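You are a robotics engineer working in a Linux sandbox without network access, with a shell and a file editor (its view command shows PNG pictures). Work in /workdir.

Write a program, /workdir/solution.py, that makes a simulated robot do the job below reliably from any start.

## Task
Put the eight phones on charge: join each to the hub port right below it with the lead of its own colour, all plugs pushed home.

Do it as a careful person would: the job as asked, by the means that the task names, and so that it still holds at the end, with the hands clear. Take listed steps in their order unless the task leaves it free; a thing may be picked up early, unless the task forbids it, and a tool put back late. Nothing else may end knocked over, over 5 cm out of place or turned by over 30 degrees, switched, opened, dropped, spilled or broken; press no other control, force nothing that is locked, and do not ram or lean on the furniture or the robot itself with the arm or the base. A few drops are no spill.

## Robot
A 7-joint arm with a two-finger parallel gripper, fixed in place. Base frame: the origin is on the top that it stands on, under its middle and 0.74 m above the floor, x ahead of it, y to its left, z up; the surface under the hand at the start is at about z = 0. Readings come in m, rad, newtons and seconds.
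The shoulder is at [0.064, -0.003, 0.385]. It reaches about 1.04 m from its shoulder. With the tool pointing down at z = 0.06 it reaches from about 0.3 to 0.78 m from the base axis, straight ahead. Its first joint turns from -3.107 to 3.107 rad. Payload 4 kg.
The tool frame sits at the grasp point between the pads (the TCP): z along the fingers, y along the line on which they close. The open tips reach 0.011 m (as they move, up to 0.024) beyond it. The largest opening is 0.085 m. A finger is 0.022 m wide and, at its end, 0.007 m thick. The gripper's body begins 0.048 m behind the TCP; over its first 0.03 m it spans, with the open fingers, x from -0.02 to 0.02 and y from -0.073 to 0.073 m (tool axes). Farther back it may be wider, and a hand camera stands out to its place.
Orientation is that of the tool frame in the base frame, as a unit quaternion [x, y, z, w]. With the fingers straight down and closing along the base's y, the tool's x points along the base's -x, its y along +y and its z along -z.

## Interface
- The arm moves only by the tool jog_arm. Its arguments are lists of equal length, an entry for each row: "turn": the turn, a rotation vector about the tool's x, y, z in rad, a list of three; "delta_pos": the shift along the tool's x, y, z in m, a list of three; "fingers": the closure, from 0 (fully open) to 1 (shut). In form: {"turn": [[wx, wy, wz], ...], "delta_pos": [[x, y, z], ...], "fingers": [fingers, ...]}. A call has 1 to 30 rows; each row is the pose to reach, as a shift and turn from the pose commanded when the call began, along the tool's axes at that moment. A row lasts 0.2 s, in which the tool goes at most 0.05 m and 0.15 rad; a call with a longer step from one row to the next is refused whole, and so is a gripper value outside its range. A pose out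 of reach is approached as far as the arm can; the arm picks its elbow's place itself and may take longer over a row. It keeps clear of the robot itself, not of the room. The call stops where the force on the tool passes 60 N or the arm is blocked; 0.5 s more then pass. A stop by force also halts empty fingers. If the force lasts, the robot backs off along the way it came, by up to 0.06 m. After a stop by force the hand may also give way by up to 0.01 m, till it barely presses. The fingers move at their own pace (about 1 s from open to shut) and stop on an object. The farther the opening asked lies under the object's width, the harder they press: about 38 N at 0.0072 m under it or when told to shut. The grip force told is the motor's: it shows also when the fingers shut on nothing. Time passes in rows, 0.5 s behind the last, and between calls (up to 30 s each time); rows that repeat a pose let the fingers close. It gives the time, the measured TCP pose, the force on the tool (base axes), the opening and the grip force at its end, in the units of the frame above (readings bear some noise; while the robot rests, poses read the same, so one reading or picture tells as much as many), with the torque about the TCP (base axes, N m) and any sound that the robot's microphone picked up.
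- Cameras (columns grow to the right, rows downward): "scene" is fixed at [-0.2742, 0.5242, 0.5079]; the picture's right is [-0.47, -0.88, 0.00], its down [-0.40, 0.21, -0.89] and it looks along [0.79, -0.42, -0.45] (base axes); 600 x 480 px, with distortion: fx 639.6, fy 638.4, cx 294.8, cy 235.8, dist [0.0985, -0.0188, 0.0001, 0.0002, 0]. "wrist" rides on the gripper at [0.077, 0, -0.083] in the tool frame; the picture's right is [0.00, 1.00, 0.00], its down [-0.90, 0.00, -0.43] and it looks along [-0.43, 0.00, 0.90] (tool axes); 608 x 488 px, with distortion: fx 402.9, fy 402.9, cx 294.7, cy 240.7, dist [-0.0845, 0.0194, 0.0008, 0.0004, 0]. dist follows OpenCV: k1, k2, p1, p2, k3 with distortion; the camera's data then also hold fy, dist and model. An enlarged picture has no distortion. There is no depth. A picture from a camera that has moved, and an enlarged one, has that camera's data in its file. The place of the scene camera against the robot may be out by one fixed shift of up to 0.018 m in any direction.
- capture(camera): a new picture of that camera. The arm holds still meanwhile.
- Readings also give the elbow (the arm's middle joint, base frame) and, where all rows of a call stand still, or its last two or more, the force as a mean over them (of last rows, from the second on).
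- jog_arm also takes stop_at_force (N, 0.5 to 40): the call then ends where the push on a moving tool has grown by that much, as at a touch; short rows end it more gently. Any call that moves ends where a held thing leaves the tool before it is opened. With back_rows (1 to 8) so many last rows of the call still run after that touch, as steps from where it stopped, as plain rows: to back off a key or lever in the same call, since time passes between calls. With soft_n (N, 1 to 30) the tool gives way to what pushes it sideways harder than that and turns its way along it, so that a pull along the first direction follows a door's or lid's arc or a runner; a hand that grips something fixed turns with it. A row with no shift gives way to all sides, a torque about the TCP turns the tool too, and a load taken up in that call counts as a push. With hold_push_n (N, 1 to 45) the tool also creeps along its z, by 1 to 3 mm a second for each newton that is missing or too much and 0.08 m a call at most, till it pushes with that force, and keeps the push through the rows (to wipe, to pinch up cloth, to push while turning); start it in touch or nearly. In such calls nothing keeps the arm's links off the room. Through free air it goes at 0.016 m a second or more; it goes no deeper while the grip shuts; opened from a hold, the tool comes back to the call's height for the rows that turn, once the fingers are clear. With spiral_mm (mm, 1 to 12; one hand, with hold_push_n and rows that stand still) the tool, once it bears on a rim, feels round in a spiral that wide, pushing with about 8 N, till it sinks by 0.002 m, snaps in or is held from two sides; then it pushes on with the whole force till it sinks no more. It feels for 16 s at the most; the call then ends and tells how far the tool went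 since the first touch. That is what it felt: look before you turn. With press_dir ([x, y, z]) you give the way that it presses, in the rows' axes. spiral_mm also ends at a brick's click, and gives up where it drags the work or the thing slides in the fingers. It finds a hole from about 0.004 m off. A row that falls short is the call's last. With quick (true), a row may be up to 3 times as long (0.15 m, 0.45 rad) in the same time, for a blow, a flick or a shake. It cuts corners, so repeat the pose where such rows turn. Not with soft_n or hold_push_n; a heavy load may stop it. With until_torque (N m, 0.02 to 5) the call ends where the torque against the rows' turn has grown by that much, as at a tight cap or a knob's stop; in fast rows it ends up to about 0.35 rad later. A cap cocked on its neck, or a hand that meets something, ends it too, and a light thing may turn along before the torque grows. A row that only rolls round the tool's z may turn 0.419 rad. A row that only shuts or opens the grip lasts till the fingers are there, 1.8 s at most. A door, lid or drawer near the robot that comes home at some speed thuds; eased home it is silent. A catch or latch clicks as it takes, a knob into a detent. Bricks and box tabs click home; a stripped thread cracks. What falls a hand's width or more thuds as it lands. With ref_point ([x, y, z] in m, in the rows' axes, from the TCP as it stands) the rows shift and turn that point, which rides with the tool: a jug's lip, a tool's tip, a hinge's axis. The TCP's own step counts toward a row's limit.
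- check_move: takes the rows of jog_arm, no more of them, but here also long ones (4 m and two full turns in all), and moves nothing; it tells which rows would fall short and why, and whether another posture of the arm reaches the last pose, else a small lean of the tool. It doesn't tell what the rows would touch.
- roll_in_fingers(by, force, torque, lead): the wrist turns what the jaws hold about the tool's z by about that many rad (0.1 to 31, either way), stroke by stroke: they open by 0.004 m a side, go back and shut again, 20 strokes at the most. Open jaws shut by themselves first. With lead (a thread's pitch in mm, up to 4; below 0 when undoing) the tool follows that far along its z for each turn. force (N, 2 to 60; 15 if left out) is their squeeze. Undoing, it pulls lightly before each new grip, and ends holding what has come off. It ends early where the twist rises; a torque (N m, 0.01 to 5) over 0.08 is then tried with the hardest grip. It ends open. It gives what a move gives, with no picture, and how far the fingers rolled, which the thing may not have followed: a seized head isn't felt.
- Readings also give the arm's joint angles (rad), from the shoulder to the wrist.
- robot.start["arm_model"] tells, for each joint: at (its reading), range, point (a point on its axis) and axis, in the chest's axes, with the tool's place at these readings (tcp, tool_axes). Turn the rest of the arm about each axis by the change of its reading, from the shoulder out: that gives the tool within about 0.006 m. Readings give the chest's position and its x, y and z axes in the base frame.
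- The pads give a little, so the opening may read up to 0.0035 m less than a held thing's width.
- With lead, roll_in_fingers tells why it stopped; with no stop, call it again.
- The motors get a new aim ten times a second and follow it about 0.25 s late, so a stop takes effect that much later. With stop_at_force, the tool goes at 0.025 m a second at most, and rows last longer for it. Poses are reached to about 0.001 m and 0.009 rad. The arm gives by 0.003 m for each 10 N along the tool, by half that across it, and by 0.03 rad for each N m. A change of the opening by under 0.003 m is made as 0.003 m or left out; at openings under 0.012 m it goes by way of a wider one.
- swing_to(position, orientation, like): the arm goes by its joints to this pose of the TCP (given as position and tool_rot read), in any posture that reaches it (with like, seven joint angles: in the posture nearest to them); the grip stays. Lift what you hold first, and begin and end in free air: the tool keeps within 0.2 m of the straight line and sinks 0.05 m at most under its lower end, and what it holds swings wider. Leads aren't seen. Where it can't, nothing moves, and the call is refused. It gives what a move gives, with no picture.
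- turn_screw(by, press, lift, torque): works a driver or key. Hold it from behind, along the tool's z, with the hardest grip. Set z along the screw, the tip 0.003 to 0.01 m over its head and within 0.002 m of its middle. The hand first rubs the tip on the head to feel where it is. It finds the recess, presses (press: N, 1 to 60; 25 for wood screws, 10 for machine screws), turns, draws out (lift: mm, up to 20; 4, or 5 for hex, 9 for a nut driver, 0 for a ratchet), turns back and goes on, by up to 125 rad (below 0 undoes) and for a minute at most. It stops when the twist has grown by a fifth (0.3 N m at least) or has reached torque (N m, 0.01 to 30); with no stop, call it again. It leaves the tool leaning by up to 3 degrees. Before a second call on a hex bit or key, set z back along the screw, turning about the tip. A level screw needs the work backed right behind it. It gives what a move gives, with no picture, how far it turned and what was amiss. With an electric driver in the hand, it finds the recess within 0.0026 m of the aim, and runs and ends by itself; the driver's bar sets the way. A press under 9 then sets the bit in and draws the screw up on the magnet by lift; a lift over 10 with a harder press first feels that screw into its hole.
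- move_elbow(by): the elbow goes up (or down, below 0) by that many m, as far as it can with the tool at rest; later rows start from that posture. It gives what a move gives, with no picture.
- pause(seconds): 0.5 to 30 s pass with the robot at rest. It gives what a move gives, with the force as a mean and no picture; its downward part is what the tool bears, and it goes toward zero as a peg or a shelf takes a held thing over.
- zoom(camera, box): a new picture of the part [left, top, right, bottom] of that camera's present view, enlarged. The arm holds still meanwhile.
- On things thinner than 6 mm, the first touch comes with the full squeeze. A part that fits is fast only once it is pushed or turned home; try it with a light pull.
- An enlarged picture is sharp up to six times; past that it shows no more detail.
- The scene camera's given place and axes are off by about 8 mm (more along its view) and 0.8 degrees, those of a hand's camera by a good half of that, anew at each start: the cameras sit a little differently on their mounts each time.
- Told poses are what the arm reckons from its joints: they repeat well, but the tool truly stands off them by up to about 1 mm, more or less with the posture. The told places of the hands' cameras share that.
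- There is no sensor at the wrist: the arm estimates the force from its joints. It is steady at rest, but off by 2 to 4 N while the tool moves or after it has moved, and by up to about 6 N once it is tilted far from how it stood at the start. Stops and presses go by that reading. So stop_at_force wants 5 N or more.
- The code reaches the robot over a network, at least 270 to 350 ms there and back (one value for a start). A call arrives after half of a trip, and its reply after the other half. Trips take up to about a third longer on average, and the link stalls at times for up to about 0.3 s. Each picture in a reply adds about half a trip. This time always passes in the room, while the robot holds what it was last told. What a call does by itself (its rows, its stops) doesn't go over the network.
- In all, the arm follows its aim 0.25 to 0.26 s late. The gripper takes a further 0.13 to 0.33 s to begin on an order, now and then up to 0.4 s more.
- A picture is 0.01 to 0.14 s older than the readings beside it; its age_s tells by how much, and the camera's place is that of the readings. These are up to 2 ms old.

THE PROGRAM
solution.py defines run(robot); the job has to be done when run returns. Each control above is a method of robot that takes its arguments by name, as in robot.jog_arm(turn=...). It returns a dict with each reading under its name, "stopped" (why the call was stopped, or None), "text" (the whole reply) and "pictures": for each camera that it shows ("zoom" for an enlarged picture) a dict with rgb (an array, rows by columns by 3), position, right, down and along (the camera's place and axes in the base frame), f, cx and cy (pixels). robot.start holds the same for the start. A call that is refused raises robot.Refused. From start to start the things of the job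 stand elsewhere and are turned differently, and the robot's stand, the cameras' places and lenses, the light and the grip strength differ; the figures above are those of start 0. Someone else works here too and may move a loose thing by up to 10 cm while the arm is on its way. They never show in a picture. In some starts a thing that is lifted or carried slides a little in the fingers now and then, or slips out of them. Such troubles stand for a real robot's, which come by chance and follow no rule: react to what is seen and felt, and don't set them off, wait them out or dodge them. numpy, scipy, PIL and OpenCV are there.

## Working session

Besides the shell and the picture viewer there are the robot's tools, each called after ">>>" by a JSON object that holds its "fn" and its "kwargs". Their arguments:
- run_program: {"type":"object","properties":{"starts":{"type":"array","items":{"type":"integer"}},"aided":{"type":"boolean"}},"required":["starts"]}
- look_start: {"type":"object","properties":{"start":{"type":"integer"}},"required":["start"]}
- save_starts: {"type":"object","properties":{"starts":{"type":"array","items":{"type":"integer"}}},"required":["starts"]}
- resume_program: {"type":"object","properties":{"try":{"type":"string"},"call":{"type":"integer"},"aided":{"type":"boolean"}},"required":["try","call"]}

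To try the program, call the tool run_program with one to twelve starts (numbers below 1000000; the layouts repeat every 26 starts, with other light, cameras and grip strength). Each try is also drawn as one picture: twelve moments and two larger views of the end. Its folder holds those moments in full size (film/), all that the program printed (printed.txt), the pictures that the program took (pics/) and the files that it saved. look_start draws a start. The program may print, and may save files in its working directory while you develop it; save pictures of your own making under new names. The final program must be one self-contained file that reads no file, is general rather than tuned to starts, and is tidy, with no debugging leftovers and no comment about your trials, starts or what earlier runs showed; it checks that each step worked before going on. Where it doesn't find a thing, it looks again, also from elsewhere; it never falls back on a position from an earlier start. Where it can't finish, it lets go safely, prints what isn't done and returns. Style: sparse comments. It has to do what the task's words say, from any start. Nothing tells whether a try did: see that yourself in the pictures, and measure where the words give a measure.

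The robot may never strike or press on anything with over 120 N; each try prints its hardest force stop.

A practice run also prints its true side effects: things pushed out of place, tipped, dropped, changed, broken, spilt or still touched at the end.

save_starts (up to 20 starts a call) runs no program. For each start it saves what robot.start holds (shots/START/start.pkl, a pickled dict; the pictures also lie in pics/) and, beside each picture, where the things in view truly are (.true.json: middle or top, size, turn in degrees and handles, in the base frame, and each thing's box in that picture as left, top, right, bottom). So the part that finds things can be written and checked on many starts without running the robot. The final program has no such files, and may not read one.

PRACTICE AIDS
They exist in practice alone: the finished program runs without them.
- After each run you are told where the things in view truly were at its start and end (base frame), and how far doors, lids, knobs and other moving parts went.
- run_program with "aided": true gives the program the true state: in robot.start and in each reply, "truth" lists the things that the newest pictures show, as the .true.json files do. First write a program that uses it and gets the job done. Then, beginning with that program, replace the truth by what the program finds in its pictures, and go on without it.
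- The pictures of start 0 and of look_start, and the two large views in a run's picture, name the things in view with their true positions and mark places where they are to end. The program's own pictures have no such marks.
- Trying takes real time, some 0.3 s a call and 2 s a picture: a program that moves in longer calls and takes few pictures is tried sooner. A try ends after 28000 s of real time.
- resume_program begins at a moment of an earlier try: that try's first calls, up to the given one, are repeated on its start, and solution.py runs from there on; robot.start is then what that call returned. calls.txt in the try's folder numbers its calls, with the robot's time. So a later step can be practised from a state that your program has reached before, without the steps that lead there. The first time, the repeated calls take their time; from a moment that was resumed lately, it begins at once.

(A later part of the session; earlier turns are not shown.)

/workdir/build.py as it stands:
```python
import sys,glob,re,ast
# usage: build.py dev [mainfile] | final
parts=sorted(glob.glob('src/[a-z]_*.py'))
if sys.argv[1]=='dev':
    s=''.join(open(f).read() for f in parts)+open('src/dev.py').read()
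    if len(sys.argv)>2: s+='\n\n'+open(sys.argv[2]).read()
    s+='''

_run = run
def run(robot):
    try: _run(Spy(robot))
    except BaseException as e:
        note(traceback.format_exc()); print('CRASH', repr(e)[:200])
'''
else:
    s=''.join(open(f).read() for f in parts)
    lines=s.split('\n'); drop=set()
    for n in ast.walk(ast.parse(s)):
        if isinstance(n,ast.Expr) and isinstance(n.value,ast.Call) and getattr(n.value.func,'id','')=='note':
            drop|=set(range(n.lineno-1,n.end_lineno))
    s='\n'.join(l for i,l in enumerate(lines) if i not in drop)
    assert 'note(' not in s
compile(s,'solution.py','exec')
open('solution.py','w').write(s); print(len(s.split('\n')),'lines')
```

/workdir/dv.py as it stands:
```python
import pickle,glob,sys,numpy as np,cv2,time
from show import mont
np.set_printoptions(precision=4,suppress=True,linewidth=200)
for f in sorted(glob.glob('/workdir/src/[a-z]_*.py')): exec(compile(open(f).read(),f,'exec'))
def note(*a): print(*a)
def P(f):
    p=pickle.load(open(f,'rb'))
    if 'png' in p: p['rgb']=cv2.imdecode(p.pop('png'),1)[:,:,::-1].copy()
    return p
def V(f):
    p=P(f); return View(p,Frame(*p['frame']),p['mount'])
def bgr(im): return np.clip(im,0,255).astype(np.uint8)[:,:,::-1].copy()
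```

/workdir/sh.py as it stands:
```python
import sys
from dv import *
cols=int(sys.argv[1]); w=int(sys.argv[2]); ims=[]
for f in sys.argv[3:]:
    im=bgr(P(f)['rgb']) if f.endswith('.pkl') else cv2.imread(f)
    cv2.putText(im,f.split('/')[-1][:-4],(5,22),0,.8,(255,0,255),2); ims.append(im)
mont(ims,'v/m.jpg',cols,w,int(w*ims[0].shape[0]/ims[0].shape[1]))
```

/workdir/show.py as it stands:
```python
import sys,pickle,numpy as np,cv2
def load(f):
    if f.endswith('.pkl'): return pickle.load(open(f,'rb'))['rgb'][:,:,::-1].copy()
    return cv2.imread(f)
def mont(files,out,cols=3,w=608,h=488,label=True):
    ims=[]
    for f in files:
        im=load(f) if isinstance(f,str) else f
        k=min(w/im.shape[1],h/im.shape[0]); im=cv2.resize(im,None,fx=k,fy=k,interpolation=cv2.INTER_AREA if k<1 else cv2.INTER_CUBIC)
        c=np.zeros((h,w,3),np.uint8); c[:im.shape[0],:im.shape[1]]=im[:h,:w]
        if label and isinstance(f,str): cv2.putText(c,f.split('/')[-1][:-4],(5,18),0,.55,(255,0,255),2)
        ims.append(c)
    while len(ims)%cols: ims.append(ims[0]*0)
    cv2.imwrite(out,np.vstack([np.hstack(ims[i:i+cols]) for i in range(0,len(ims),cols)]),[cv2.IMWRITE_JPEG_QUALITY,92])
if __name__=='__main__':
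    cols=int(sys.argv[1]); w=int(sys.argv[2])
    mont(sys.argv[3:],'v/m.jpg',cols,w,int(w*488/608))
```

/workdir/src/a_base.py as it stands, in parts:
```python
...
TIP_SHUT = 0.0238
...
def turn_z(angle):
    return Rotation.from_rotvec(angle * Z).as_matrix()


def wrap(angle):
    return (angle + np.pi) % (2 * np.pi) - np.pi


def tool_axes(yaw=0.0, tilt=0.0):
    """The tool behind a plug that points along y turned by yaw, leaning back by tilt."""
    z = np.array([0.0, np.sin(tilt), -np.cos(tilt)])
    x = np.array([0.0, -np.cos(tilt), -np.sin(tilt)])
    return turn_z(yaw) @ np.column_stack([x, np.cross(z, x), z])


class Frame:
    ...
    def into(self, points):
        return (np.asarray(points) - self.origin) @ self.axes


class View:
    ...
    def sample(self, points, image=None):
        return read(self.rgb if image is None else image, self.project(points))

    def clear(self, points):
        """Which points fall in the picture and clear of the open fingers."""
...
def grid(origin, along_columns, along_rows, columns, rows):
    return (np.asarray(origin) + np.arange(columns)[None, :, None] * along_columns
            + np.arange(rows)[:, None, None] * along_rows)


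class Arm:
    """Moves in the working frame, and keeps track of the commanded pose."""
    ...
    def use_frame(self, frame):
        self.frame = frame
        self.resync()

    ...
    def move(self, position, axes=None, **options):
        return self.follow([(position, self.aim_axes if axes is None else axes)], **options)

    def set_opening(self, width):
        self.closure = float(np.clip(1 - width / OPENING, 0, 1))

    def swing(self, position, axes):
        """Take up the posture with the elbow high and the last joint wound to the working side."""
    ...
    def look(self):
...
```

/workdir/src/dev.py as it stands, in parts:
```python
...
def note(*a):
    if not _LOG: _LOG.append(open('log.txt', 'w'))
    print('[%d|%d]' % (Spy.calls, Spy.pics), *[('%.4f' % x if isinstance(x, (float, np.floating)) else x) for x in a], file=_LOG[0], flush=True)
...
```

>>> {"fn": "run_program", "kwargs": {"starts": [0,10,24,4,106,12,7,13,86,22], "aided": true}}

```text
start 0: the program ran to its end; ended at 78 s after 48 calls; force stops 0; side effects: none; picture: runs/017_start0/film.png
truly, at the start (base frame, m): red charging lead middle [0.296, 0.216, 0.002]; wide red plug middle [0.287, 0.287, 0.004], turned -6.0 degrees; small red plug middle [0.321, 0.282, 0.004], turned -6.0 degrees; yellow charging lead middle [0.517, 0.221, 0.002]; wide yellow plug middle [0.5, 0.291, 0.004], turned 0.0 degrees; small yellow plug middle [0.534, 0.29, 0.004], turned 0.0 degrees; blue charging lead middle [0.253, 0.135, 0.002]; wide blue plug middle [0.225, 0.202, 0.004], turned 9.0 degrees; small blue plug middle [0.259, 0.206, 0.004], turned 9.0 degrees; white charging lead middle [0.376, 0.222, 0.002]; wide white plug middle [0.359, 0.292, 0.004], turned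 0.0 degrees; small white plug middle [0.393, 0.291, 0.004], turned 0.0 degrees; green charging lead middle [0.621, 0.154, 0.003]; wide green plug middle [0.639, 0.225, 0.004], turned -28.0 degrees; small green plug middle [0.668, 0.207, 0.004], turned -28.0 degrees; purple charging lead middle [0.675, 0.236, 0.002]
truly, at the end (base frame, m): red charging lead middle [0.296, 0.216, 0.002]; wide red plug middle [0.287, 0.287, 0.004], turned -6.0 degrees; small red plug middle [0.321, 0.282, 0.004], turned -6.0 degrees; yellow charging lead middle [0.517, 0.221, 0.002]; wide yellow plug middle [0.5, 0.291, 0.004], turned 0.0 degrees; small yellow plug middle [0.534, 0.29, 0.004], turned 0.0 degrees; blue charging lead middle [0.253, 0.135, 0.002]; wide blue plug middle [0.225, 0.202, 0.004], turned 9.0 degrees; small blue plug middle [0.259, 0.206, 0.004], turned 9.0 degrees; white charging lead middle [0.376, 0.222, 0.002]; wide white plug middle [0.359, 0.292, 0.004], turned 0.0 degrees; small white plug middle [0.393, 0.291, 0.004], turned 0.0 degrees; green charging lead middle [0.621, 0.154, 0.003]; wide green plug middle [0.639, 0.225, 0.004], turned -28.0 degrees; small green plug middle [0.668, 0.207, 0.004], turned -28.0 degrees; purple charging lead middle [0.675, 0.236, 0.002]

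start 10: the program ran to its end; ended at 71 s after 50 calls; force stops 0; side effects: none; picture: runs/017_start10/film.png
truly, at the start (base frame, m): red charging lead middle [0.287, -0.142, 0.002]; wide red plug middle [0.323, -0.079, 0.004], turned -43.0 degrees; small red plug middle [0.347, -0.103, 0.004], turned -43.0 degrees; yellow charging lead middle [0.5, -0.226, 0.002]; wide yellow plug middle [0.536, -0.163, 0.004], turned -43.0 degrees; small yellow plug middle [0.56, -0.187, 0.004], turned -43.0 degrees; blue charging lead middle [0.314, -0.051, 0.002]; wide blue plug middle [0.368, -0.007, 0.004], turned -59.0 degrees; small blue plug middle [0.385, -0.037, 0.004], turned -60.0 degrees; white charging lead middle [0.363, -0.134, 0.002]; wide white plug middle [0.414, -0.082, 0.004], turned -58.0 degrees; small white plug middle [0.431, -0.111, 0.004], turned -58.0 degrees; green charging lead middle [0.491, -0.367, 0.002]; wide green plug middle [0.523, -0.302, 0.004], turned -40.0 degrees; small green plug middle [0.548, -0.325, 0.004], turned -40.0 degrees; purple charging lead middle [0.599, -0.408, 0.002]
truly, at the end (base frame, m): red charging lead middle [0.287, -0.142, 0.002]; yellow charging lead middle [0.5, -0.226, 0.002]; wide yellow plug middle [0.536, -0.163, 0.004], turned -43.0 degrees; small yellow plug middle [0.56, -0.187, 0.004], turned -43.0 degrees; blue charging lead middle [0.314, -0.051, 0.002]; wide blue plug middle [0.368, -0.007, 0.004], turned -59.0 degrees; small blue plug middle [0.385, -0.037, 0.004], turned -60.0 degrees; white charging lead middle [0.363, -0.134, 0.002]; wide white plug middle [0.414, -0.082, 0.004], turned -58.0 degrees; small white plug middle [0.431, -0.111, 0.004], turned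 -58.0 degrees; green charging lead middle [0.491, -0.367, 0.002]; wide green plug middle [0.523, -0.302, 0.004], turned -40.0 degrees; small green plug middle [0.548, -0.325, 0.004], turned -40.0 degrees; purple charging lead middle [0.599, -0.408, 0.002]; wide purple plug middle [0.633, -0.344, 0.004], turned -42.0 degrees; small purple plug middle [0.658, -0.367, 0.004], turned -42.0 degrees

start 24: the program ran to its end; ended at 72 s after 48 calls; force stops 0; side effects: none; picture: runs/017_start24/film.png
truly, at the start (base frame, m): red charging lead middle [0.326, 0.208, 0.002]; wide red plug middle [0.288, 0.269, 0.004], turned 19.0 degrees; small red plug middle [0.32, 0.279, 0.004], turned 19.0 degrees; yellow charging lead middle [0.534, 0.208, 0.002]; wide yellow plug middle [0.499, 0.272, 0.004], turned 15.0 degrees; small yellow plug middle [0.532, 0.279, 0.004], turned 15.0 degrees; blue charging lead middle [0.239, 0.174, 0.002]; wide blue plug middle [0.213, 0.241, 0.004], turned 9.0 degrees; small blue plug middle [0.246, 0.245, 0.004], turned 8.0 degrees; white charging lead middle [0.38, 0.207, 0.002]; wide white plug middle [0.357, 0.276, 0.004], turned 5.0 degrees; small white plug middle [0.391, 0.278, 0.004], turned 5.0 degrees; green charging lead middle [0.653, 0.158, 0.002]; wide green plug middle [0.648, 0.23, 0.004], turned -10.0 degrees; small green plug middle [0.682, 0.223, 0.004], turned -10.0 degrees; purple charging lead middle [0.743, 0.192, 0.002]
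truly, at the end (base frame, m): red charging lead middle [0.326, 0.208, 0.002]; yellow charging lead middle [0.534, 0.208, 0.002]; wide yellow plug middle [0.499, 0.272, 0.004], turned 15.0 degrees; small yellow plug middle [0.532, 0.279, 0.004], turned 15.0 degrees; blue charging lead middle [0.239, 0.174, 0.002]; white charging lead middle [0.38, 0.207, 0.002]; green charging lead middle [0.653, 0.158, 0.002]; wide green plug middle [0.648, 0.23, 0.004], turned -10.0 degrees; small green plug middle [0.682, 0.223, 0.004], turned -10.0 degrees; purple charging lead middle [0.743, 0.192, 0.002]; wide purple plug middle [0.725, 0.262, 0.004], turned 1.0 degrees; small purple plug middle [0.759, 0.261, 0.004], turned 1.0 degrees; orange charging lead middle [0.445, 0.185, 0.002]; black charging lead middle [0.609, 0.233, 0.002]; wide black plug middle [0.624, 0.304, 0.004], turned -25.0 degrees; small black plug middle [0.654, 0.288, 0.004], turned -25.0 degrees

start 4: the program ran to its end; ended at 69 s after 48 calls; force stops 0; side effects: none; picture: runs/017_start4/film.png
truly, at the start (base frame, m): red charging lead middle [0.315, 0.155, 0.002]; wide red plug middle [0.288, 0.221, 0.004], turned 12.0 degrees; small red plug middle [0.308, 0.225, 0.004], turned 17.0 degrees; yellow charging lead middle [0.5, 0.225, 0.002]; wide yellow plug middle [0.494, 0.297, 0.004], turned -9.0 degrees; small yellow plug middle [0.528, 0.291, 0.004], turned -9.0 degrees; blue charging lead middle [0.225, 0.21, 0.002]; wide blue plug middle [0.215, 0.281, 0.004], turned -5.0 degrees; small blue plug middle [0.249, 0.277, 0.004], turned -5.0 degrees; white charging lead middle [0.351, 0.22, 0.002]; wide white plug middle [0.333, 0.29, 0.004], turned 1.0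 degrees; small white plug middle [0.367, 0.289, 0.004], turned 1.0 degrees; green charging lead middle [0.651, 0.223, 0.002]; wide green plug middle [0.638, 0.294, 0.004], turned -3.0 degrees; small green plug middle [0.672, 0.291, 0.004], turned -3.0 degrees; purple charging lead middle [0.719, 0.123, 0.002]
truly, at the end (base frame, m): red charging lead middle [0.315, 0.155, 0.002]; wide red plug middle [0.288, 0.221, 0.004], turned 12.0 degrees; small red plug middle [0.308, 0.225, 0.004], turned 17.0 degrees; yellow charging lead middle [0.5, 0.225, 0.002]; wide yellow plug middle [0.494, 0.297, 0.004], turned -9.0 degrees; small yellow plug middle [0.528, 0.291, 0.004], turned -9.0 degrees; blue charging lead middle [0.225, 0.21, 0.002]; wide blue plug middle [0.215, 0.281, 0.004], turned -5.0 degrees; small blue plug middle [0.249, 0.277, 0.004], turned -5.0 degrees; white charging lead middle [0.351, 0.22, 0.002]; wide white plug middle [0.333, 0.29, 0.004], turned 1.0 degrees; small white plug middle [0.367, 0.289, 0.004], turned 1.0 degrees; green charging lead middle [0.651, 0.223, 0.002]; wide green plug middle [0.638, 0.294, 0.004], turned -3.0 degrees; small green plug middle [0.672, 0.291, 0.004], turned -3.0 degrees; purple charging lead middle [0.719, 0.123, 0.002]

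start 106: the program ran to its end; ended at 71 s after 48 calls; force stops 0; side effects: none; picture: runs/017_start106/film.png
truly, at the start (base frame, m): red charging lead middle [0.31, 0.221, 0.002]; wide red plug middle [0.286, 0.289, 0.004], turned 6.0 degrees; small red plug middle [0.32, 0.292, 0.004], turned 6.0 degrees; yellow charging lead middle [0.515, 0.171, 0.002]; wide yellow plug middle [0.499, 0.242, 0.004], turned -1.0 degrees; small yellow plug middle [0.533, 0.24, 0.004], turned -1.0 degrees; blue charging lead middle [0.248, 0.223, 0.002]; wide blue plug middle [0.211, 0.284, 0.004], turned 18.0 degrees; small blue plug middle [0.244, 0.294, 0.004], turned 18.0 degrees; white charging lead middle [0.373, 0.207, 0.002]; wide white plug middle [0.353, 0.277, 0.004], turned 3.0 degrees; small white plug middle [0.387, 0.277, 0.004], turned 2.0 degrees; green charging lead middle [0.631, 0.154, 0.002]; wide green plug middle [0.625, 0.226, 0.004], turned -9.0 degrees; small green plug middle [0.658, 0.22, 0.004], turned -9.0 degrees; purple charging lead middle [0.691, 0.232, 0.002]
truly, at the end (base frame, m): red charging lead middle [0.31, 0.221, 0.002]; wide red plug middle [0.286, 0.289, 0.004], turned 6.0 degrees; small red plug middle [0.32, 0.292, 0.004], turned 6.0 degrees; yellow charging lead middle [0.515, 0.171, 0.002]; wide yellow plug middle [0.499, 0.242, 0.004], turned -1.0 degrees; small yellow plug middle [0.533, 0.24, 0.004], turned -1.0 degrees; blue charging lead middle [0.248, 0.223, 0.002]; wide blue plug middle [0.211, 0.284, 0.004], turned 18.0 degrees; small blue plug middle [0.244, 0.294, 0.004], turned 18.0 degrees; white charging lead middle [0.373, 0.207, 0.002]; wide white plug middle [0.353, 0.277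, 0.004], turned 3.0 degrees; small white plug middle [0.387, 0.277, 0.004], turned 2.0 degrees; green charging lead middle [0.631, 0.154, 0.002]; wide green plug middle [0.625, 0.226, 0.004], turned -9.0 degrees; small green plug middle [0.658, 0.22, 0.004], turned -9.0 degrees; purple charging lead middle [0.691, 0.232, 0.002]

start 12: the program ran to its end; ended at 66 s after 48 calls; force stops 0; side effects: none; picture: runs/017_start12/film.png
truly, at the start (base frame, m): red charging lead middle [0.36, 0.151, 0.002]; wide red plug middle [0.341, 0.22, 0.004], turned 2.0 degrees; small red plug middle [0.375, 0.22, 0.004], turned 2.0 degrees; yellow charging lead middle [0.551, 0.177, 0.002]; wide yellow plug middle [0.546, 0.25, 0.004], turned -10.0 degrees; small yellow plug middle [0.579, 0.243, 0.004], turned -10.0 degrees; blue charging lead middle [0.263, 0.136, 0.002]; wide blue plug middle [0.268, 0.208, 0.004], turned -18.0 degrees; small blue plug middle [0.3, 0.196, 0.004], turned -18.0 degrees; white charging lead middle [0.404, 0.234, 0.002]; wide white plug middle [0.361, 0.293, 0.004], turned 23.0 degrees; small white plug middle [0.393, 0.305, 0.004], turned 23.0 degrees; green charging lead middle [0.696, 0.237, 0.002]; wide green plug middle [0.682, 0.308, 0.004], turned -2.0 degrees; small green plug middle [0.716, 0.305, 0.004], turned -2.0 degrees; purple charging lead middle [0.758, 0.216, 0.002]
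truly, at the end (base frame, m): red charging lead middle [0.36, 0.151, 0.002]; yellow charging lead middle [0.551, 0.177, 0.002]; wide yellow plug middle [0.546, 0.25, 0.004], turned -10.0 degrees; small yellow plug middle [0.579, 0.243, 0.004], turned -10.0 degrees; blue charging lead middle [0.263, 0.136, 0.002]; small blue plug middle [0.3, 0.196, 0.004], turned -18.0 degrees; white charging lead middle [0.404, 0.234, 0.002]; wide white plug middle [0.361, 0.293, 0.004], turned 23.0 degrees; small white plug middle [0.393, 0.305, 0.004], turned 23.0 degrees; green charging lead middle [0.696, 0.237, 0.002]; wide green plug middle [0.682, 0.308, 0.004], turned -2.0 degrees; small green plug middle [0.716, 0.305, 0.004], turned -2.0 degrees; purple charging lead middle [0.758, 0.216, 0.002]; wide purple plug middle [0.766, 0.288, 0.004], turned -20.0 degrees; small purple plug middle [0.797, 0.276, 0.004], turned -20.0 degrees; orange charging lead middle [0.494, 0.162, 0.002]

start 7: the program ran to its end; ended at 78 s after 48 calls; force stops 0; side effects: none; picture: runs/017_start7/film.png
truly, at the start (base frame, m): red charging lead middle [0.323, 0.146, 0.002]; wide red plug middle [0.348, 0.215, 0.004], turned -31.0 degrees; small red plug middle [0.374, 0.194, 0.004], turned -32.0 degrees; yellow charging lead middle [0.566, 0.2, 0.002]; wide yellow plug middle [0.546, 0.27, 0.004], turned 3.0 degrees; small yellow plug middle [0.58, 0.27, 0.004], turned 3.0 degrees; blue charging lead middle [0.292, 0.146, 0.004]; wide blue plug middle [0.262, 0.209, 0.004], turned 9.0 degrees; small blue plug middle [0.293, 0.219, 0.004], turned 11.0 degrees; white charging lead middle [0.518, 0.143, 0.002]; wide white plug middle [0.495, 0.212,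 0.004], turned 5.0 degrees; small white plug middle [0.529, 0.214, 0.004], turned 5.0 degrees; green charging lead middle [0.693, 0.14, 0.003]; wide green plug middle [0.677, 0.21, 0.005], turned 0.0 degrees; small green plug middle [0.711, 0.208, 0.004], turned -1.0 degrees; purple charging lead middle [0.778, 0.237, 0.002]
truly, at the end (base frame, m): red charging lead middle [0.323, 0.146, 0.002]; wide red plug middle [0.348, 0.215, 0.004], turned -31.0 degrees; small red plug middle [0.374, 0.194, 0.004], turned -32.0 degrees; yellow charging lead middle [0.566, 0.2, 0.002]; wide yellow plug middle [0.546, 0.27, 0.004], turned 3.0 degrees; small yellow plug middle [0.58, 0.27, 0.004], turned 3.0 degrees; blue charging lead middle [0.292, 0.146, 0.004]; wide blue plug middle [0.262, 0.209, 0.004], turned 9.0 degrees; small blue plug middle [0.293, 0.219, 0.004], turned 11.0 degrees; white charging lead middle [0.518, 0.143, 0.002]; wide white plug middle [0.495, 0.212, 0.004], turned 5.0 degrees; small white plug middle [0.529, 0.214, 0.004], turned 5.0 degrees; green charging lead middle [0.693, 0.14, 0.003]; wide green plug middle [0.677, 0.21, 0.005], turned 0.0 degrees; small green plug middle [0.711, 0.208, 0.004], turned -1.0 degrees; purple charging lead middle [0.778, 0.237, 0.002]

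start 13: the program ran to its end; ended at 77 s after 48 calls; force stops 0; side effects: none; picture: runs/017_start13/film.png
truly, at the start (base frame, m): red charging lead middle [0.267, 0.153, 0.002]; wide red plug middle [0.287, 0.222, 0.004], turned -29.0 degrees; small red plug middle [0.316, 0.205, 0.004], turned -30.0 degrees; yellow charging lead middle [0.528, 0.222, 0.002]; wide yellow plug middle [0.494, 0.286, 0.004], turned 15.0 degrees; small yellow plug middle [0.527, 0.293, 0.004], turned 14.0 degrees; blue charging lead middle [0.27, 0.235, 0.002]; wide blue plug middle [0.276, 0.298, 0.004], turned -1.0 degrees; small blue plug middle [0.31, 0.296, 0.004], turned -2.0 degrees; white charging lead middle [0.381, 0.18, 0.002]; wide white plug middle [0.362, 0.25, 0.004], turned 1.0 degrees; small white plug middle [0.396, 0.25, 0.004], turned 1.0 degrees; green charging lead middle [0.668, 0.146, 0.002]; wide green plug middle [0.638, 0.212, 0.004], turned 11.0 degrees; small green plug middle [0.672, 0.218, 0.004], turned 11.0 degrees; purple charging lead middle [0.725, 0.13, 0.002]
truly, at the end (base frame, m): red charging lead middle [0.267, 0.153, 0.002]; wide red plug middle [0.287, 0.222, 0.004], turned -29.0 degrees; small red plug middle [0.316, 0.205, 0.004], turned -30.0 degrees; yellow charging lead middle [0.528, 0.222, 0.002]; wide yellow plug middle [0.494, 0.286, 0.004], turned 15.0 degrees; small yellow plug middle [0.527, 0.293, 0.004], turned 14.0 degrees; blue charging lead middle [0.27, 0.235, 0.002]; wide blue plug middle [0.276, 0.298, 0.004], turned -1.0 degrees; small blue plug middle [0.31, 0.296, 0.004], turned -2.0 degrees; white charging lead middle [0.381, 0.18, 0.002]; wide white plug middle [0.362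, 0.25, 0.004], turned 1.0 degrees; small white plug middle [0.396, 0.25, 0.004], turned 1.0 degrees; green charging lead middle [0.668, 0.146, 0.002]; wide green plug middle [0.638, 0.212, 0.004], turned 11.0 degrees; small green plug middle [0.672, 0.218, 0.004], turned 11.0 degrees; purple charging lead middle [0.725, 0.13, 0.002]

start 86: the program ran to its end; ended at 73 s after 48 calls; force stops 0; side effects: none; picture: runs/017_start86/film.png
truly, at the start (base frame, m): red charging lead middle [0.327, 0.121, 0.002]; wide red plug middle [0.286, 0.181, 0.004], turned 22.0 degrees; small red plug middle [0.318, 0.192, 0.004], turned 20.0 degrees; yellow charging lead middle [0.518, 0.155, 0.002]; wide yellow plug middle [0.493, 0.223, 0.004], turned 7.0 degrees; small yellow plug middle [0.527, 0.225, 0.004], turned 7.0 degrees; blue charging lead middle [0.217, 0.133, 0.002]; wide blue plug middle [0.211, 0.205, 0.004], turned -9.0 degrees; small blue plug middle [0.245, 0.199, 0.004], turned -9.0 degrees; white charging lead middle [0.361, 0.177, 0.002]; wide white plug middle [0.352, 0.249, 0.004], turned -6.0 degrees; small white plug middle [0.386, 0.244, 0.004], turned -6.0 degrees; green charging lead middle [0.649, 0.129, 0.003]; wide green plug middle [0.632, 0.2, 0.004], turned 1.0 degrees; small green plug middle [0.666, 0.198, 0.004], turned 0.0 degrees; purple charging lead middle [0.743, 0.196, 0.002]
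truly, at the end (base frame, m): red charging lead middle [0.327, 0.121, 0.002]; wide red plug middle [0.286, 0.181, 0.004], turned 22.0 degrees; small red plug middle [0.318, 0.192, 0.004], turned 20.0 degrees; yellow charging lead middle [0.518, 0.155, 0.002]; wide yellow plug middle [0.493, 0.223, 0.004], turned 7.0 degrees; small yellow plug middle [0.527, 0.225, 0.004], turned 7.0 degrees; blue charging lead middle [0.217, 0.133, 0.002]; wide blue plug middle [0.211, 0.205, 0.004], turned -9.0 degrees; small blue plug middle [0.245, 0.199, 0.004], turned -9.0 degrees; white charging lead middle [0.361, 0.177, 0.002]; wide white plug middle [0.352, 0.249, 0.004], turned -6.0 degrees; small white plug middle [0.386, 0.244, 0.004], turned -6.0 degrees; green charging lead middle [0.649, 0.129, 0.003]; wide green plug middle [0.632, 0.2, 0.004], turned 1.0 degrees; small green plug middle [0.666, 0.198, 0.004], turned 0.0 degrees; purple charging lead middle [0.743, 0.196, 0.002]

start 22: the program ran to its end; ended at 79 s after 48 calls; force stops 0; side effects: none; picture: runs/017_start22/film.png
truly, at the start (base frame, m): red charging lead middle [0.377, 0.148, 0.002]; wide red plug middle [0.338, 0.209, 0.004], turned 19.0 degrees; small red plug middle [0.371, 0.219, 0.004], turned 19.0 degrees; yellow charging lead middle [0.584, 0.235, 0.002]; wide yellow plug middle [0.549, 0.299, 0.004], turned 15.0 degrees; small yellow plug middle [0.582, 0.306, 0.004], turned 15.0 degrees; blue charging lead middle [0.318, 0.227, 0.002]; wide blue plug middle [0.296, 0.283, 0.004], turned 31.0 degrees; small blue plug middle [0.326, 0.299, 0.004], turned 31.0 degrees; white charging lead middle [0.395, 0.215, 0.002]; wide white plug middle [0.381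, 0.288, 0.004], turned -21.0 degrees; small white plug middle [0.413, 0.275, 0.004], turned -21.0 degrees; green charging lead middle [0.684, 0.143, 0.002]; wide green plug middle [0.669, 0.214, 0.004], turned -1.0 degrees; small green plug middle [0.703, 0.212, 0.004], turned -1.0 degrees; purple charging lead middle [0.768, 0.233, 0.002]
truly, at the end (base frame, m): red charging lead middle [0.377, 0.148, 0.002]; wide red plug middle [0.338, 0.209, 0.004], turned 19.0 degrees; small red plug middle [0.371, 0.219, 0.004], turned 19.0 degrees; yellow charging lead middle [0.584, 0.235, 0.002]; wide yellow plug middle [0.549, 0.299, 0.004], turned 15.0 degrees; small yellow plug middle [0.582, 0.306, 0.004], turned 15.0 degrees; blue charging lead middle [0.318, 0.227, 0.002]; small blue plug middle [0.326, 0.299, 0.004], turned 31.0 degrees; white charging lead middle [0.395, 0.215, 0.002]; wide white plug middle [0.381, 0.288, 0.004], turned -21.0 degrees; green charging lead middle [0.684, 0.143, 0.002]; wide green plug middle [0.669, 0.214, 0.004], turned -1.0 degrees; small green plug middle [0.703, 0.212, 0.004], turned -1.0 degrees; purple charging lead middle [0.768, 0.233, 0.002]; wide purple plug middle [0.727, 0.292, 0.004], turned 21.0 degrees; small purple plug middle [0.759, 0.304, 0.004], turned 21.0 degrees
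```

```bash
cd /workdir; for s in 0 10 24 4 106 12 7 13 86 22; do echo -n "$s: "; grep bench runs/017_start$s/log.txt | cut -c1-200; done; cat > t3.py <<'EOF'
from dv import *
ims=[]
for S in (0,10,24,4,106,12,7,13,86,22):
    fs=sorted(glob.glob(f'runs/017_start{S}/p0*.pkl'))[-12:]
    G=grid([-0.1,0.0,0.004],0.0008*X,-0.0008*Y,850,400)
    out=np.zeros((400,850,3)); best=np.full((400,850),9.)
    for f in fs[4:8]:
        v=V(f); d=np.where(v.clear(G),np.abs(G[...,0]-v.origin[0]),9); m=d<best; best[m]=d[m]; out[m]=v.sample(G)[m]
    im=bgr(out); cv2.putText(im,str(S),(5,22),0,.8,(255,0,255),2); ims.append(im)
mont(ims,'v/m.jpg',2,850,400)
EOF
python3 t3.py
```

```text
0: [24|12] bench [ 0.2475  0.3519 -0.0001] -0.0015 [ 0.0037 -0.0015 -0.0105 -0.0011  0.0004  0.0051] 43.1000
10: [26|13] bench [ 0.3881  0.0388 -0.    ] -0.7845 [ 0.0021  0.0009  0.0019 -0.0006  0.0025 -0.0026] 38.0000
24: [24|12] bench [0.2471 0.3515 0.0002] 0.0018 [-0.0016  0.0004  0.0011 -0.0026  0.0003 -0.0026] 40.8000
4: [24|12] bench [ 0.2473  0.3518 -0.0002] 0.0002 [ 0.0046 -0.0008  0.0033 -0.0009  0.0023 -0.0019] 38.8000
106: [24|12] bench [ 0.2469  0.3522 -0.    ] 0.0004 [ 0.0051 -0.004  -0.0007 -0.005   0.004  -0.0055] 40.8000
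12: [24|12] bench [ 0.2966  0.352  -0.0003] 0.0005 [-0.0033  0.0021  0.0002 -0.0084 -0.004   0.0042] 32.8000
7: [24|12] bench [ 0.2969  0.3518 -0.0005] -0.0010 [-0.0028  0.0029  0.0034 -0.0095 -0.0097  0.0136] 44.9000
13: [24|12] bench [0.2472 0.3522 0.0001] 0.0017 [ 0.0009 -0.0005 -0.0116  0.0066 -0.0028  0.0106] 45.7000
86: [24|12] bench [ 0.2465  0.3016 -0.0003] 0.0020 [-0.0041 -0.0021  0.0009  0.0008  0.0081  0.0008] 42.5000
22: [24|12] bench [0.2962 0.3513 0.0002] 0.0013 [-0.004   0.006   0.0006 -0.001   0.0019 -0.0028] 43.4000
```

View /workdir/v/m.jpg

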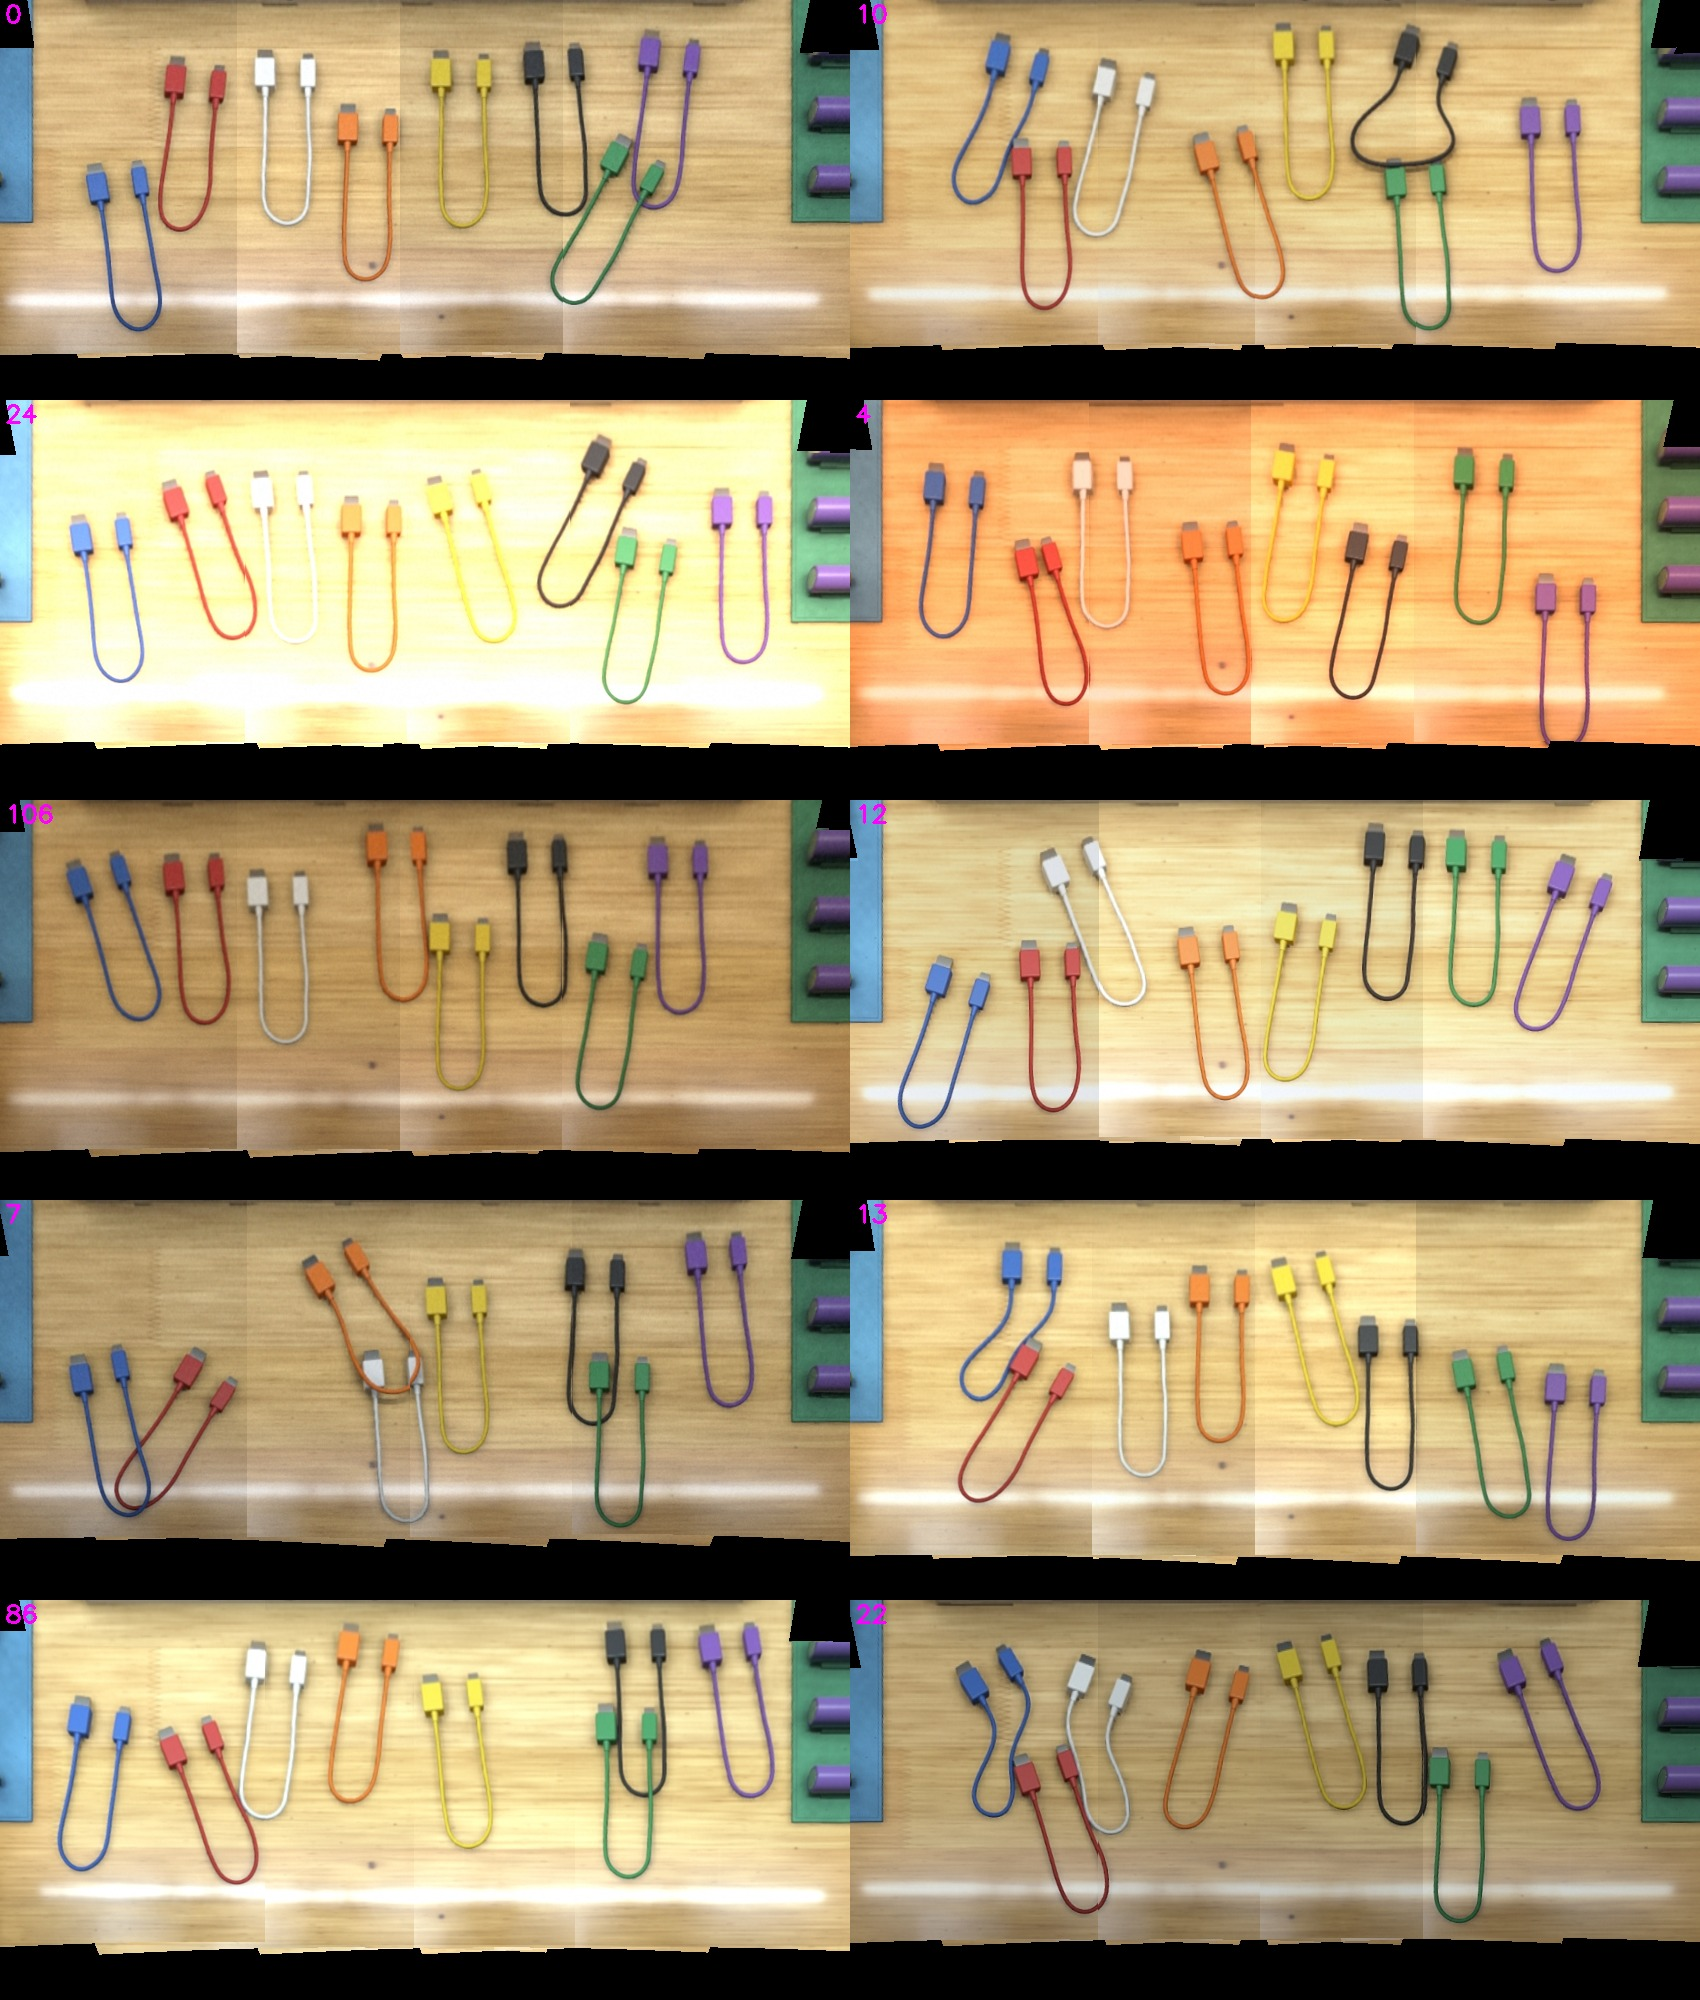

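```bash
cd /workdir; cat > x0.py <<'EOF'
def truth(arm, name):
    o = arm.robot.capture(camera='wrist')
    for cam in ('wrist', 'scene'):
        for t in o.get('truth') or []:
            if t['name'] == name:
                return arm.frame.into(t['centre']), wrap(np.radians(t['yaw']) - arm.frame.yaw), t['tilt'], t
        if cam == 'wrist': o = arm.robot.capture(camera='scene')
def tell(arm, name, ref=np.zeros(3)):
    t = truth(arm, name)
    return 'unseen' if t is None else '%s yaw %.0f tilt %s' % (np.round((t[0] - ref) * 1000), np.degrees(t[1]), t[2])
def scene(arm, name):
    cv2.imwrite(name + '.png', arm.robot.capture(camera='scene')['pictures']['scene']['rgb'][:, :, ::-1])
def known(arm, x=0.2475, y=0.352):
    arm.use_frame(Frame([x, y, 0], 0)); arm.mount_error = np.array([0.0037, -0.0015, -0.0105, -0.0011, 0.0004, 0.0051]); arm.calibrated = True
def grip_offset(tilt, height):
    """TCP relative to the plug body's centre, in plug axes"""
    a = tool_axes(0, tilt)
    tip = np.array([0, -0.003 + 0.004 * np.sin(tilt), 0.001 + 0.011 * abs(np.sin(tilt)) - height / 2])
    return tip - a[:, 2] * TIP_SHUT
def pick(arm, name, tilt):
    c, yaw, _, t = truth(arm, name); wide = 'wide' in name
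    h = 0.008 if wide else 0.007
    c = c - (0.001 if wide else 0) * turn_z(yaw) @ Y; c[2] = h / 2
    off = grip_offset(tilt, h); a = tool_axes(yaw, tilt); p = c + turn_z(yaw) @ off
    arm.set_opening((0.016 if wide else 0.012) + 0.008)
    arm.move(arm.aim * [1, 1, 0] + max(arm.aim[2], 0.12) * Z); arm.move(p * [1, 1, 0] + 0.12 * Z, a); arm.move(p + 0.02 * Z); arm.move(p, step=0.005)
    arm.set_opening(0); arm.move(arm.aim, hold=3, loaded=True); note('picked', name, arm.width, arm.force)
    return off
EOF
cat x0.py > m2.py; cat >> m2.py <<'EOF'
def run(robot):
    arm = Arm(robot); known(arm)
    arm.swing([0.1, -0.15, 0.25], tool_axes(0, 0.1))
    off = pick(arm, 'wide red plug', 0.2); A = tool_axes(0, 0.2)
    S = 'small red plug'
    W = np.array([0.2, -0.27, 0.032])
    arm.move(arm.aim + 0.2 * Z, step=0.025)
    arm.move(W + off + 0.19 * Z, A, step=0.025)
    robot.pause(seconds=1.0)
    note('hang', tell(arm, S, W + 0.19 * Z)); scene(arm, 'hang'); arm.look()
    for path in ([(0, 0, .18), (0, -.06, .09), (0, -.06, .05), (0, -0.02, 0.01), (0, 0, 0)],
                 [(0, 0, .18), (0, -.1, .09), (0, -.1, .04), (0, -0.02, 0.01), (0, 0, 0)],
                 [(0.02, 0, .18), (0.02, -.1, .09), (0.0, -.1, .04), (0, -0.02, 0.01), (0, 0, 0)],
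                 [(0.0, 0, .16), (0.0, -.03, .14), (0.0, -.11, .07), (0, -0.09, 0.02), (0, 0, 0)],
                 [(0.0, 0, .16), (0.0, -.03, .14), (0.0, -.11, .07), (0, -0.09, 0.02), (0, 0, 0)]):
        note(path)
        for q in path:
            arm.move(W + off + np.array(q) * [1, 1, 1], step=0.015); note('   ', q, tell(arm, S, W))
        arm.look()
        arm.move(W + off + 0.19 * Z, step=0.025); robot.pause(seconds=1.0); note('hang', tell(arm, S, W + 0.19 * Z))
EOF
python3 build.py dev m2.py
```

```text
532 lines
```

>>> {"fn": "run_program", "kwargs": {"starts": [0], "aided": true}}

```text
start 0: the program ran to its end; ended at 118 s after 83 calls; force stops 0; side effects: ch lead red a is still touched; picture: runs/018_start0/film.png
truly, at the start (base frame, m): red charging lead middle [0.296, 0.216, 0.002]; wide red plug middle [0.287, 0.287, 0.004], turned -6.0 degrees; small red plug middle [0.321, 0.282, 0.004], turned -6.0 degrees; yellow charging lead middle [0.517, 0.221, 0.002]; wide yellow plug middle [0.5, 0.291, 0.004], turned 0.0 degrees; small yellow plug middle [0.534, 0.29, 0.004], turned 0.0 degrees; blue charging lead middle [0.253, 0.135, 0.002]; wide blue plug middle [0.225, 0.202, 0.004], turned 9.0 degrees; small blue plug middle [0.259, 0.206, 0.004], turned 9.0 degrees; white charging lead middle [0.376, 0.222, 0.002]; wide white plug middle [0.359, 0.292, 0.004], turned 0.0 degrees; small white plug middle [0.393, 0.291, 0.004], turned 0.0 degrees; green charging lead middle [0.621, 0.154, 0.003]; wide green plug middle [0.639, 0.225, 0.004], turned -28.0 degrees; small green plug middle [0.668, 0.207, 0.004], turned -28.0 degrees; purple charging lead middle [0.675, 0.236, 0.002]
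truly, at the end (base frame, m): red charging lead middle [0.445, 0.03, 0.134]; wide red plug middle [0.447, 0.083, 0.222], turned 0.0 degrees; small red plug middle [0.467, 0.038, 0.018], turned -143.0 degrees; yellow charging lead middle [0.517, 0.221, 0.002]; wide yellow plug middle [0.5, 0.291, 0.004], turned 0.0 degrees; small yellow plug middle [0.534, 0.29, 0.004], turned 0.0 degrees; blue charging lead middle [0.253, 0.135, 0.002]; wide blue plug middle [0.225, 0.202, 0.004], turned 9.0 degrees; small blue plug middle [0.259, 0.206, 0.004], turned 9.0 degrees; white charging lead middle [0.376, 0.222, 0.002]; wide white plug middle [0.359, 0.292, 0.004], turned 0.0 degrees; small white plug middle [0.393, 0.291, 0.004], turned 0.0 degrees; green charging lead middle [0.621, 0.154, 0.003]; wide green plug middle [0.639, 0.225, 0.004], turned -28.0 degrees; small green plug middle [0.668, 0.207, 0.004], turned -28.0 degrees; purple charging lead middle [0.675, 0.236, 0.002]
```

```bash
cd /workdir; D=$(ls -d runs/* | tail -1); cat $D/log.txt; python3 sh.py 4 450 $D/hang.png $D/p0*.pkl
```

```text
[7|0] picked wide red plug 0.0160 [-1.7  0.5  0.1]
[11|0] hang [   6.  -49. -204.] yaw -142 tilt 9
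[13|1] [(0, 0, 0.18), (0, -0.06, 0.09), (0, -0.06, 0.05), (0, -0.02, 0.01), (0, 0, 0)]
[15|1]     (0, 0, 0.18) [  5. -50. -14.] yaw -143 tilt 14
[17|1]     (0, -0.06, 0.09) [  8. -64. -23.] yaw -87 tilt 74
[19|1]     (0, -0.06, 0.05) [  9. -62. -25.] yaw 13 tilt 90
[21|1]     (0, -0.02, 0.01) [ 18. -24. -28.] yaw 17 tilt 90
[23|1]     (0, 0, 0) [ 25.  -9. -28.] yaw 12 tilt 90
[27|2] hang [  16.  -44. -204.] yaw -143 tilt 12
[27|2] [(0, 0, 0.18), (0, -0.1, 0.09), (0, -0.1, 0.04), (0, -0.02, 0.01), (0, 0, 0)]
[29|2]     (0, 0, 0.18) [ 15. -45. -14.] yaw -143 tilt 18
[31|2]     (0, -0.1, 0.09) [ 16. -63. -25.] yaw -92 tilt 83
[33|2]     (0, -0.1, 0.04) [ 12. -64. -25.] yaw -1 tilt 90
[35|2]     (0, -0.02, 0.01) [ 24. -26. -28.] yaw 14 tilt 90
[37|2]     (0, 0, 0) [ 32. -13. -28.] yaw 7 tilt 90
[41|3] hang [  17.  -45. -204.] yaw -143 tilt 12
[41|3] [(0.02, 0, 0.18), (0.02, -0.1, 0.09), (0.0, -0.1, 0.04), (0, -0.02, 0.01), (0, 0, 0)]
[43|3]     (0.02, 0, 0.18) [ 19. -48. -14.] yaw -145 tilt 16
[45|3]     (0.02, -0.1, 0.09) [ 21. -64. -25.] yaw -83 tilt 83
[47|3]     (0.0, -0.1, 0.04) [ 15. -66. -26.] yaw 8 tilt 90
[49|3]     (0, -0.02, 0.01) [ 31. -29. -28.] yaw 7 tilt 90
[51|3]     (0, 0, 0) [ 40. -17. -28.] yaw 1 tilt 90
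[55|4] hang [  18.  -45. -204.] yaw -143 tilt 12
[55|4] [(0.0, 0, 0.16), (0.0, -0.03, 0.14), (0.0, -0.11, 0.07), (0, -0.09, 0.02), (0, 0, 0)]
[57|4]     (0.0, 0, 0.16) [ 15. -49. -15.] yaw -144 tilt 30
[59|4]     (0.0, -0.03, 0.14) [ 17. -55. -18.] yaw -129 tilt 50
[61|4]     (0.0, -0.11, 0.07) [ 20. -63. -26.] yaw -11 tilt 90
[63|4]     (0, -0.09, 0.02) [ 15. -69. -28.] yaw 15 tilt 90
[65|4]     (0, 0, 0) [ 42. -20. -28.] yaw -4 tilt 90
[69|5] hang [  19.  -44. -204.] yaw -143 tilt 12
[69|5] [(0.0, 0, 0.16), (0.0, -0.03, 0.14), (0.0, -0.11, 0.07), (0, -0.09, 0.02), (0, 0, 0)]
[71|5]     (0.0, 0, 0.16) [ 16. -49. -15.] yaw -143 tilt 31
[73|5]     (0.0, -0.03, 0.14) [ 18. -55. -18.] yaw -130 tilt 49
[75|5]     (0.0, -0.11, 0.07) [ 21. -62. -26.] yaw -14 tilt 90
[77|5]     (0, -0.09, 0.02) [ 16. -69. -28.] yaw 14 tilt 90
[79|5]     (0, 0, 0) [ 43. -21. -28.] yaw -5 tilt 90
[83|6] hang [  20.  -44. -204.] yaw -143 tilt 12
```

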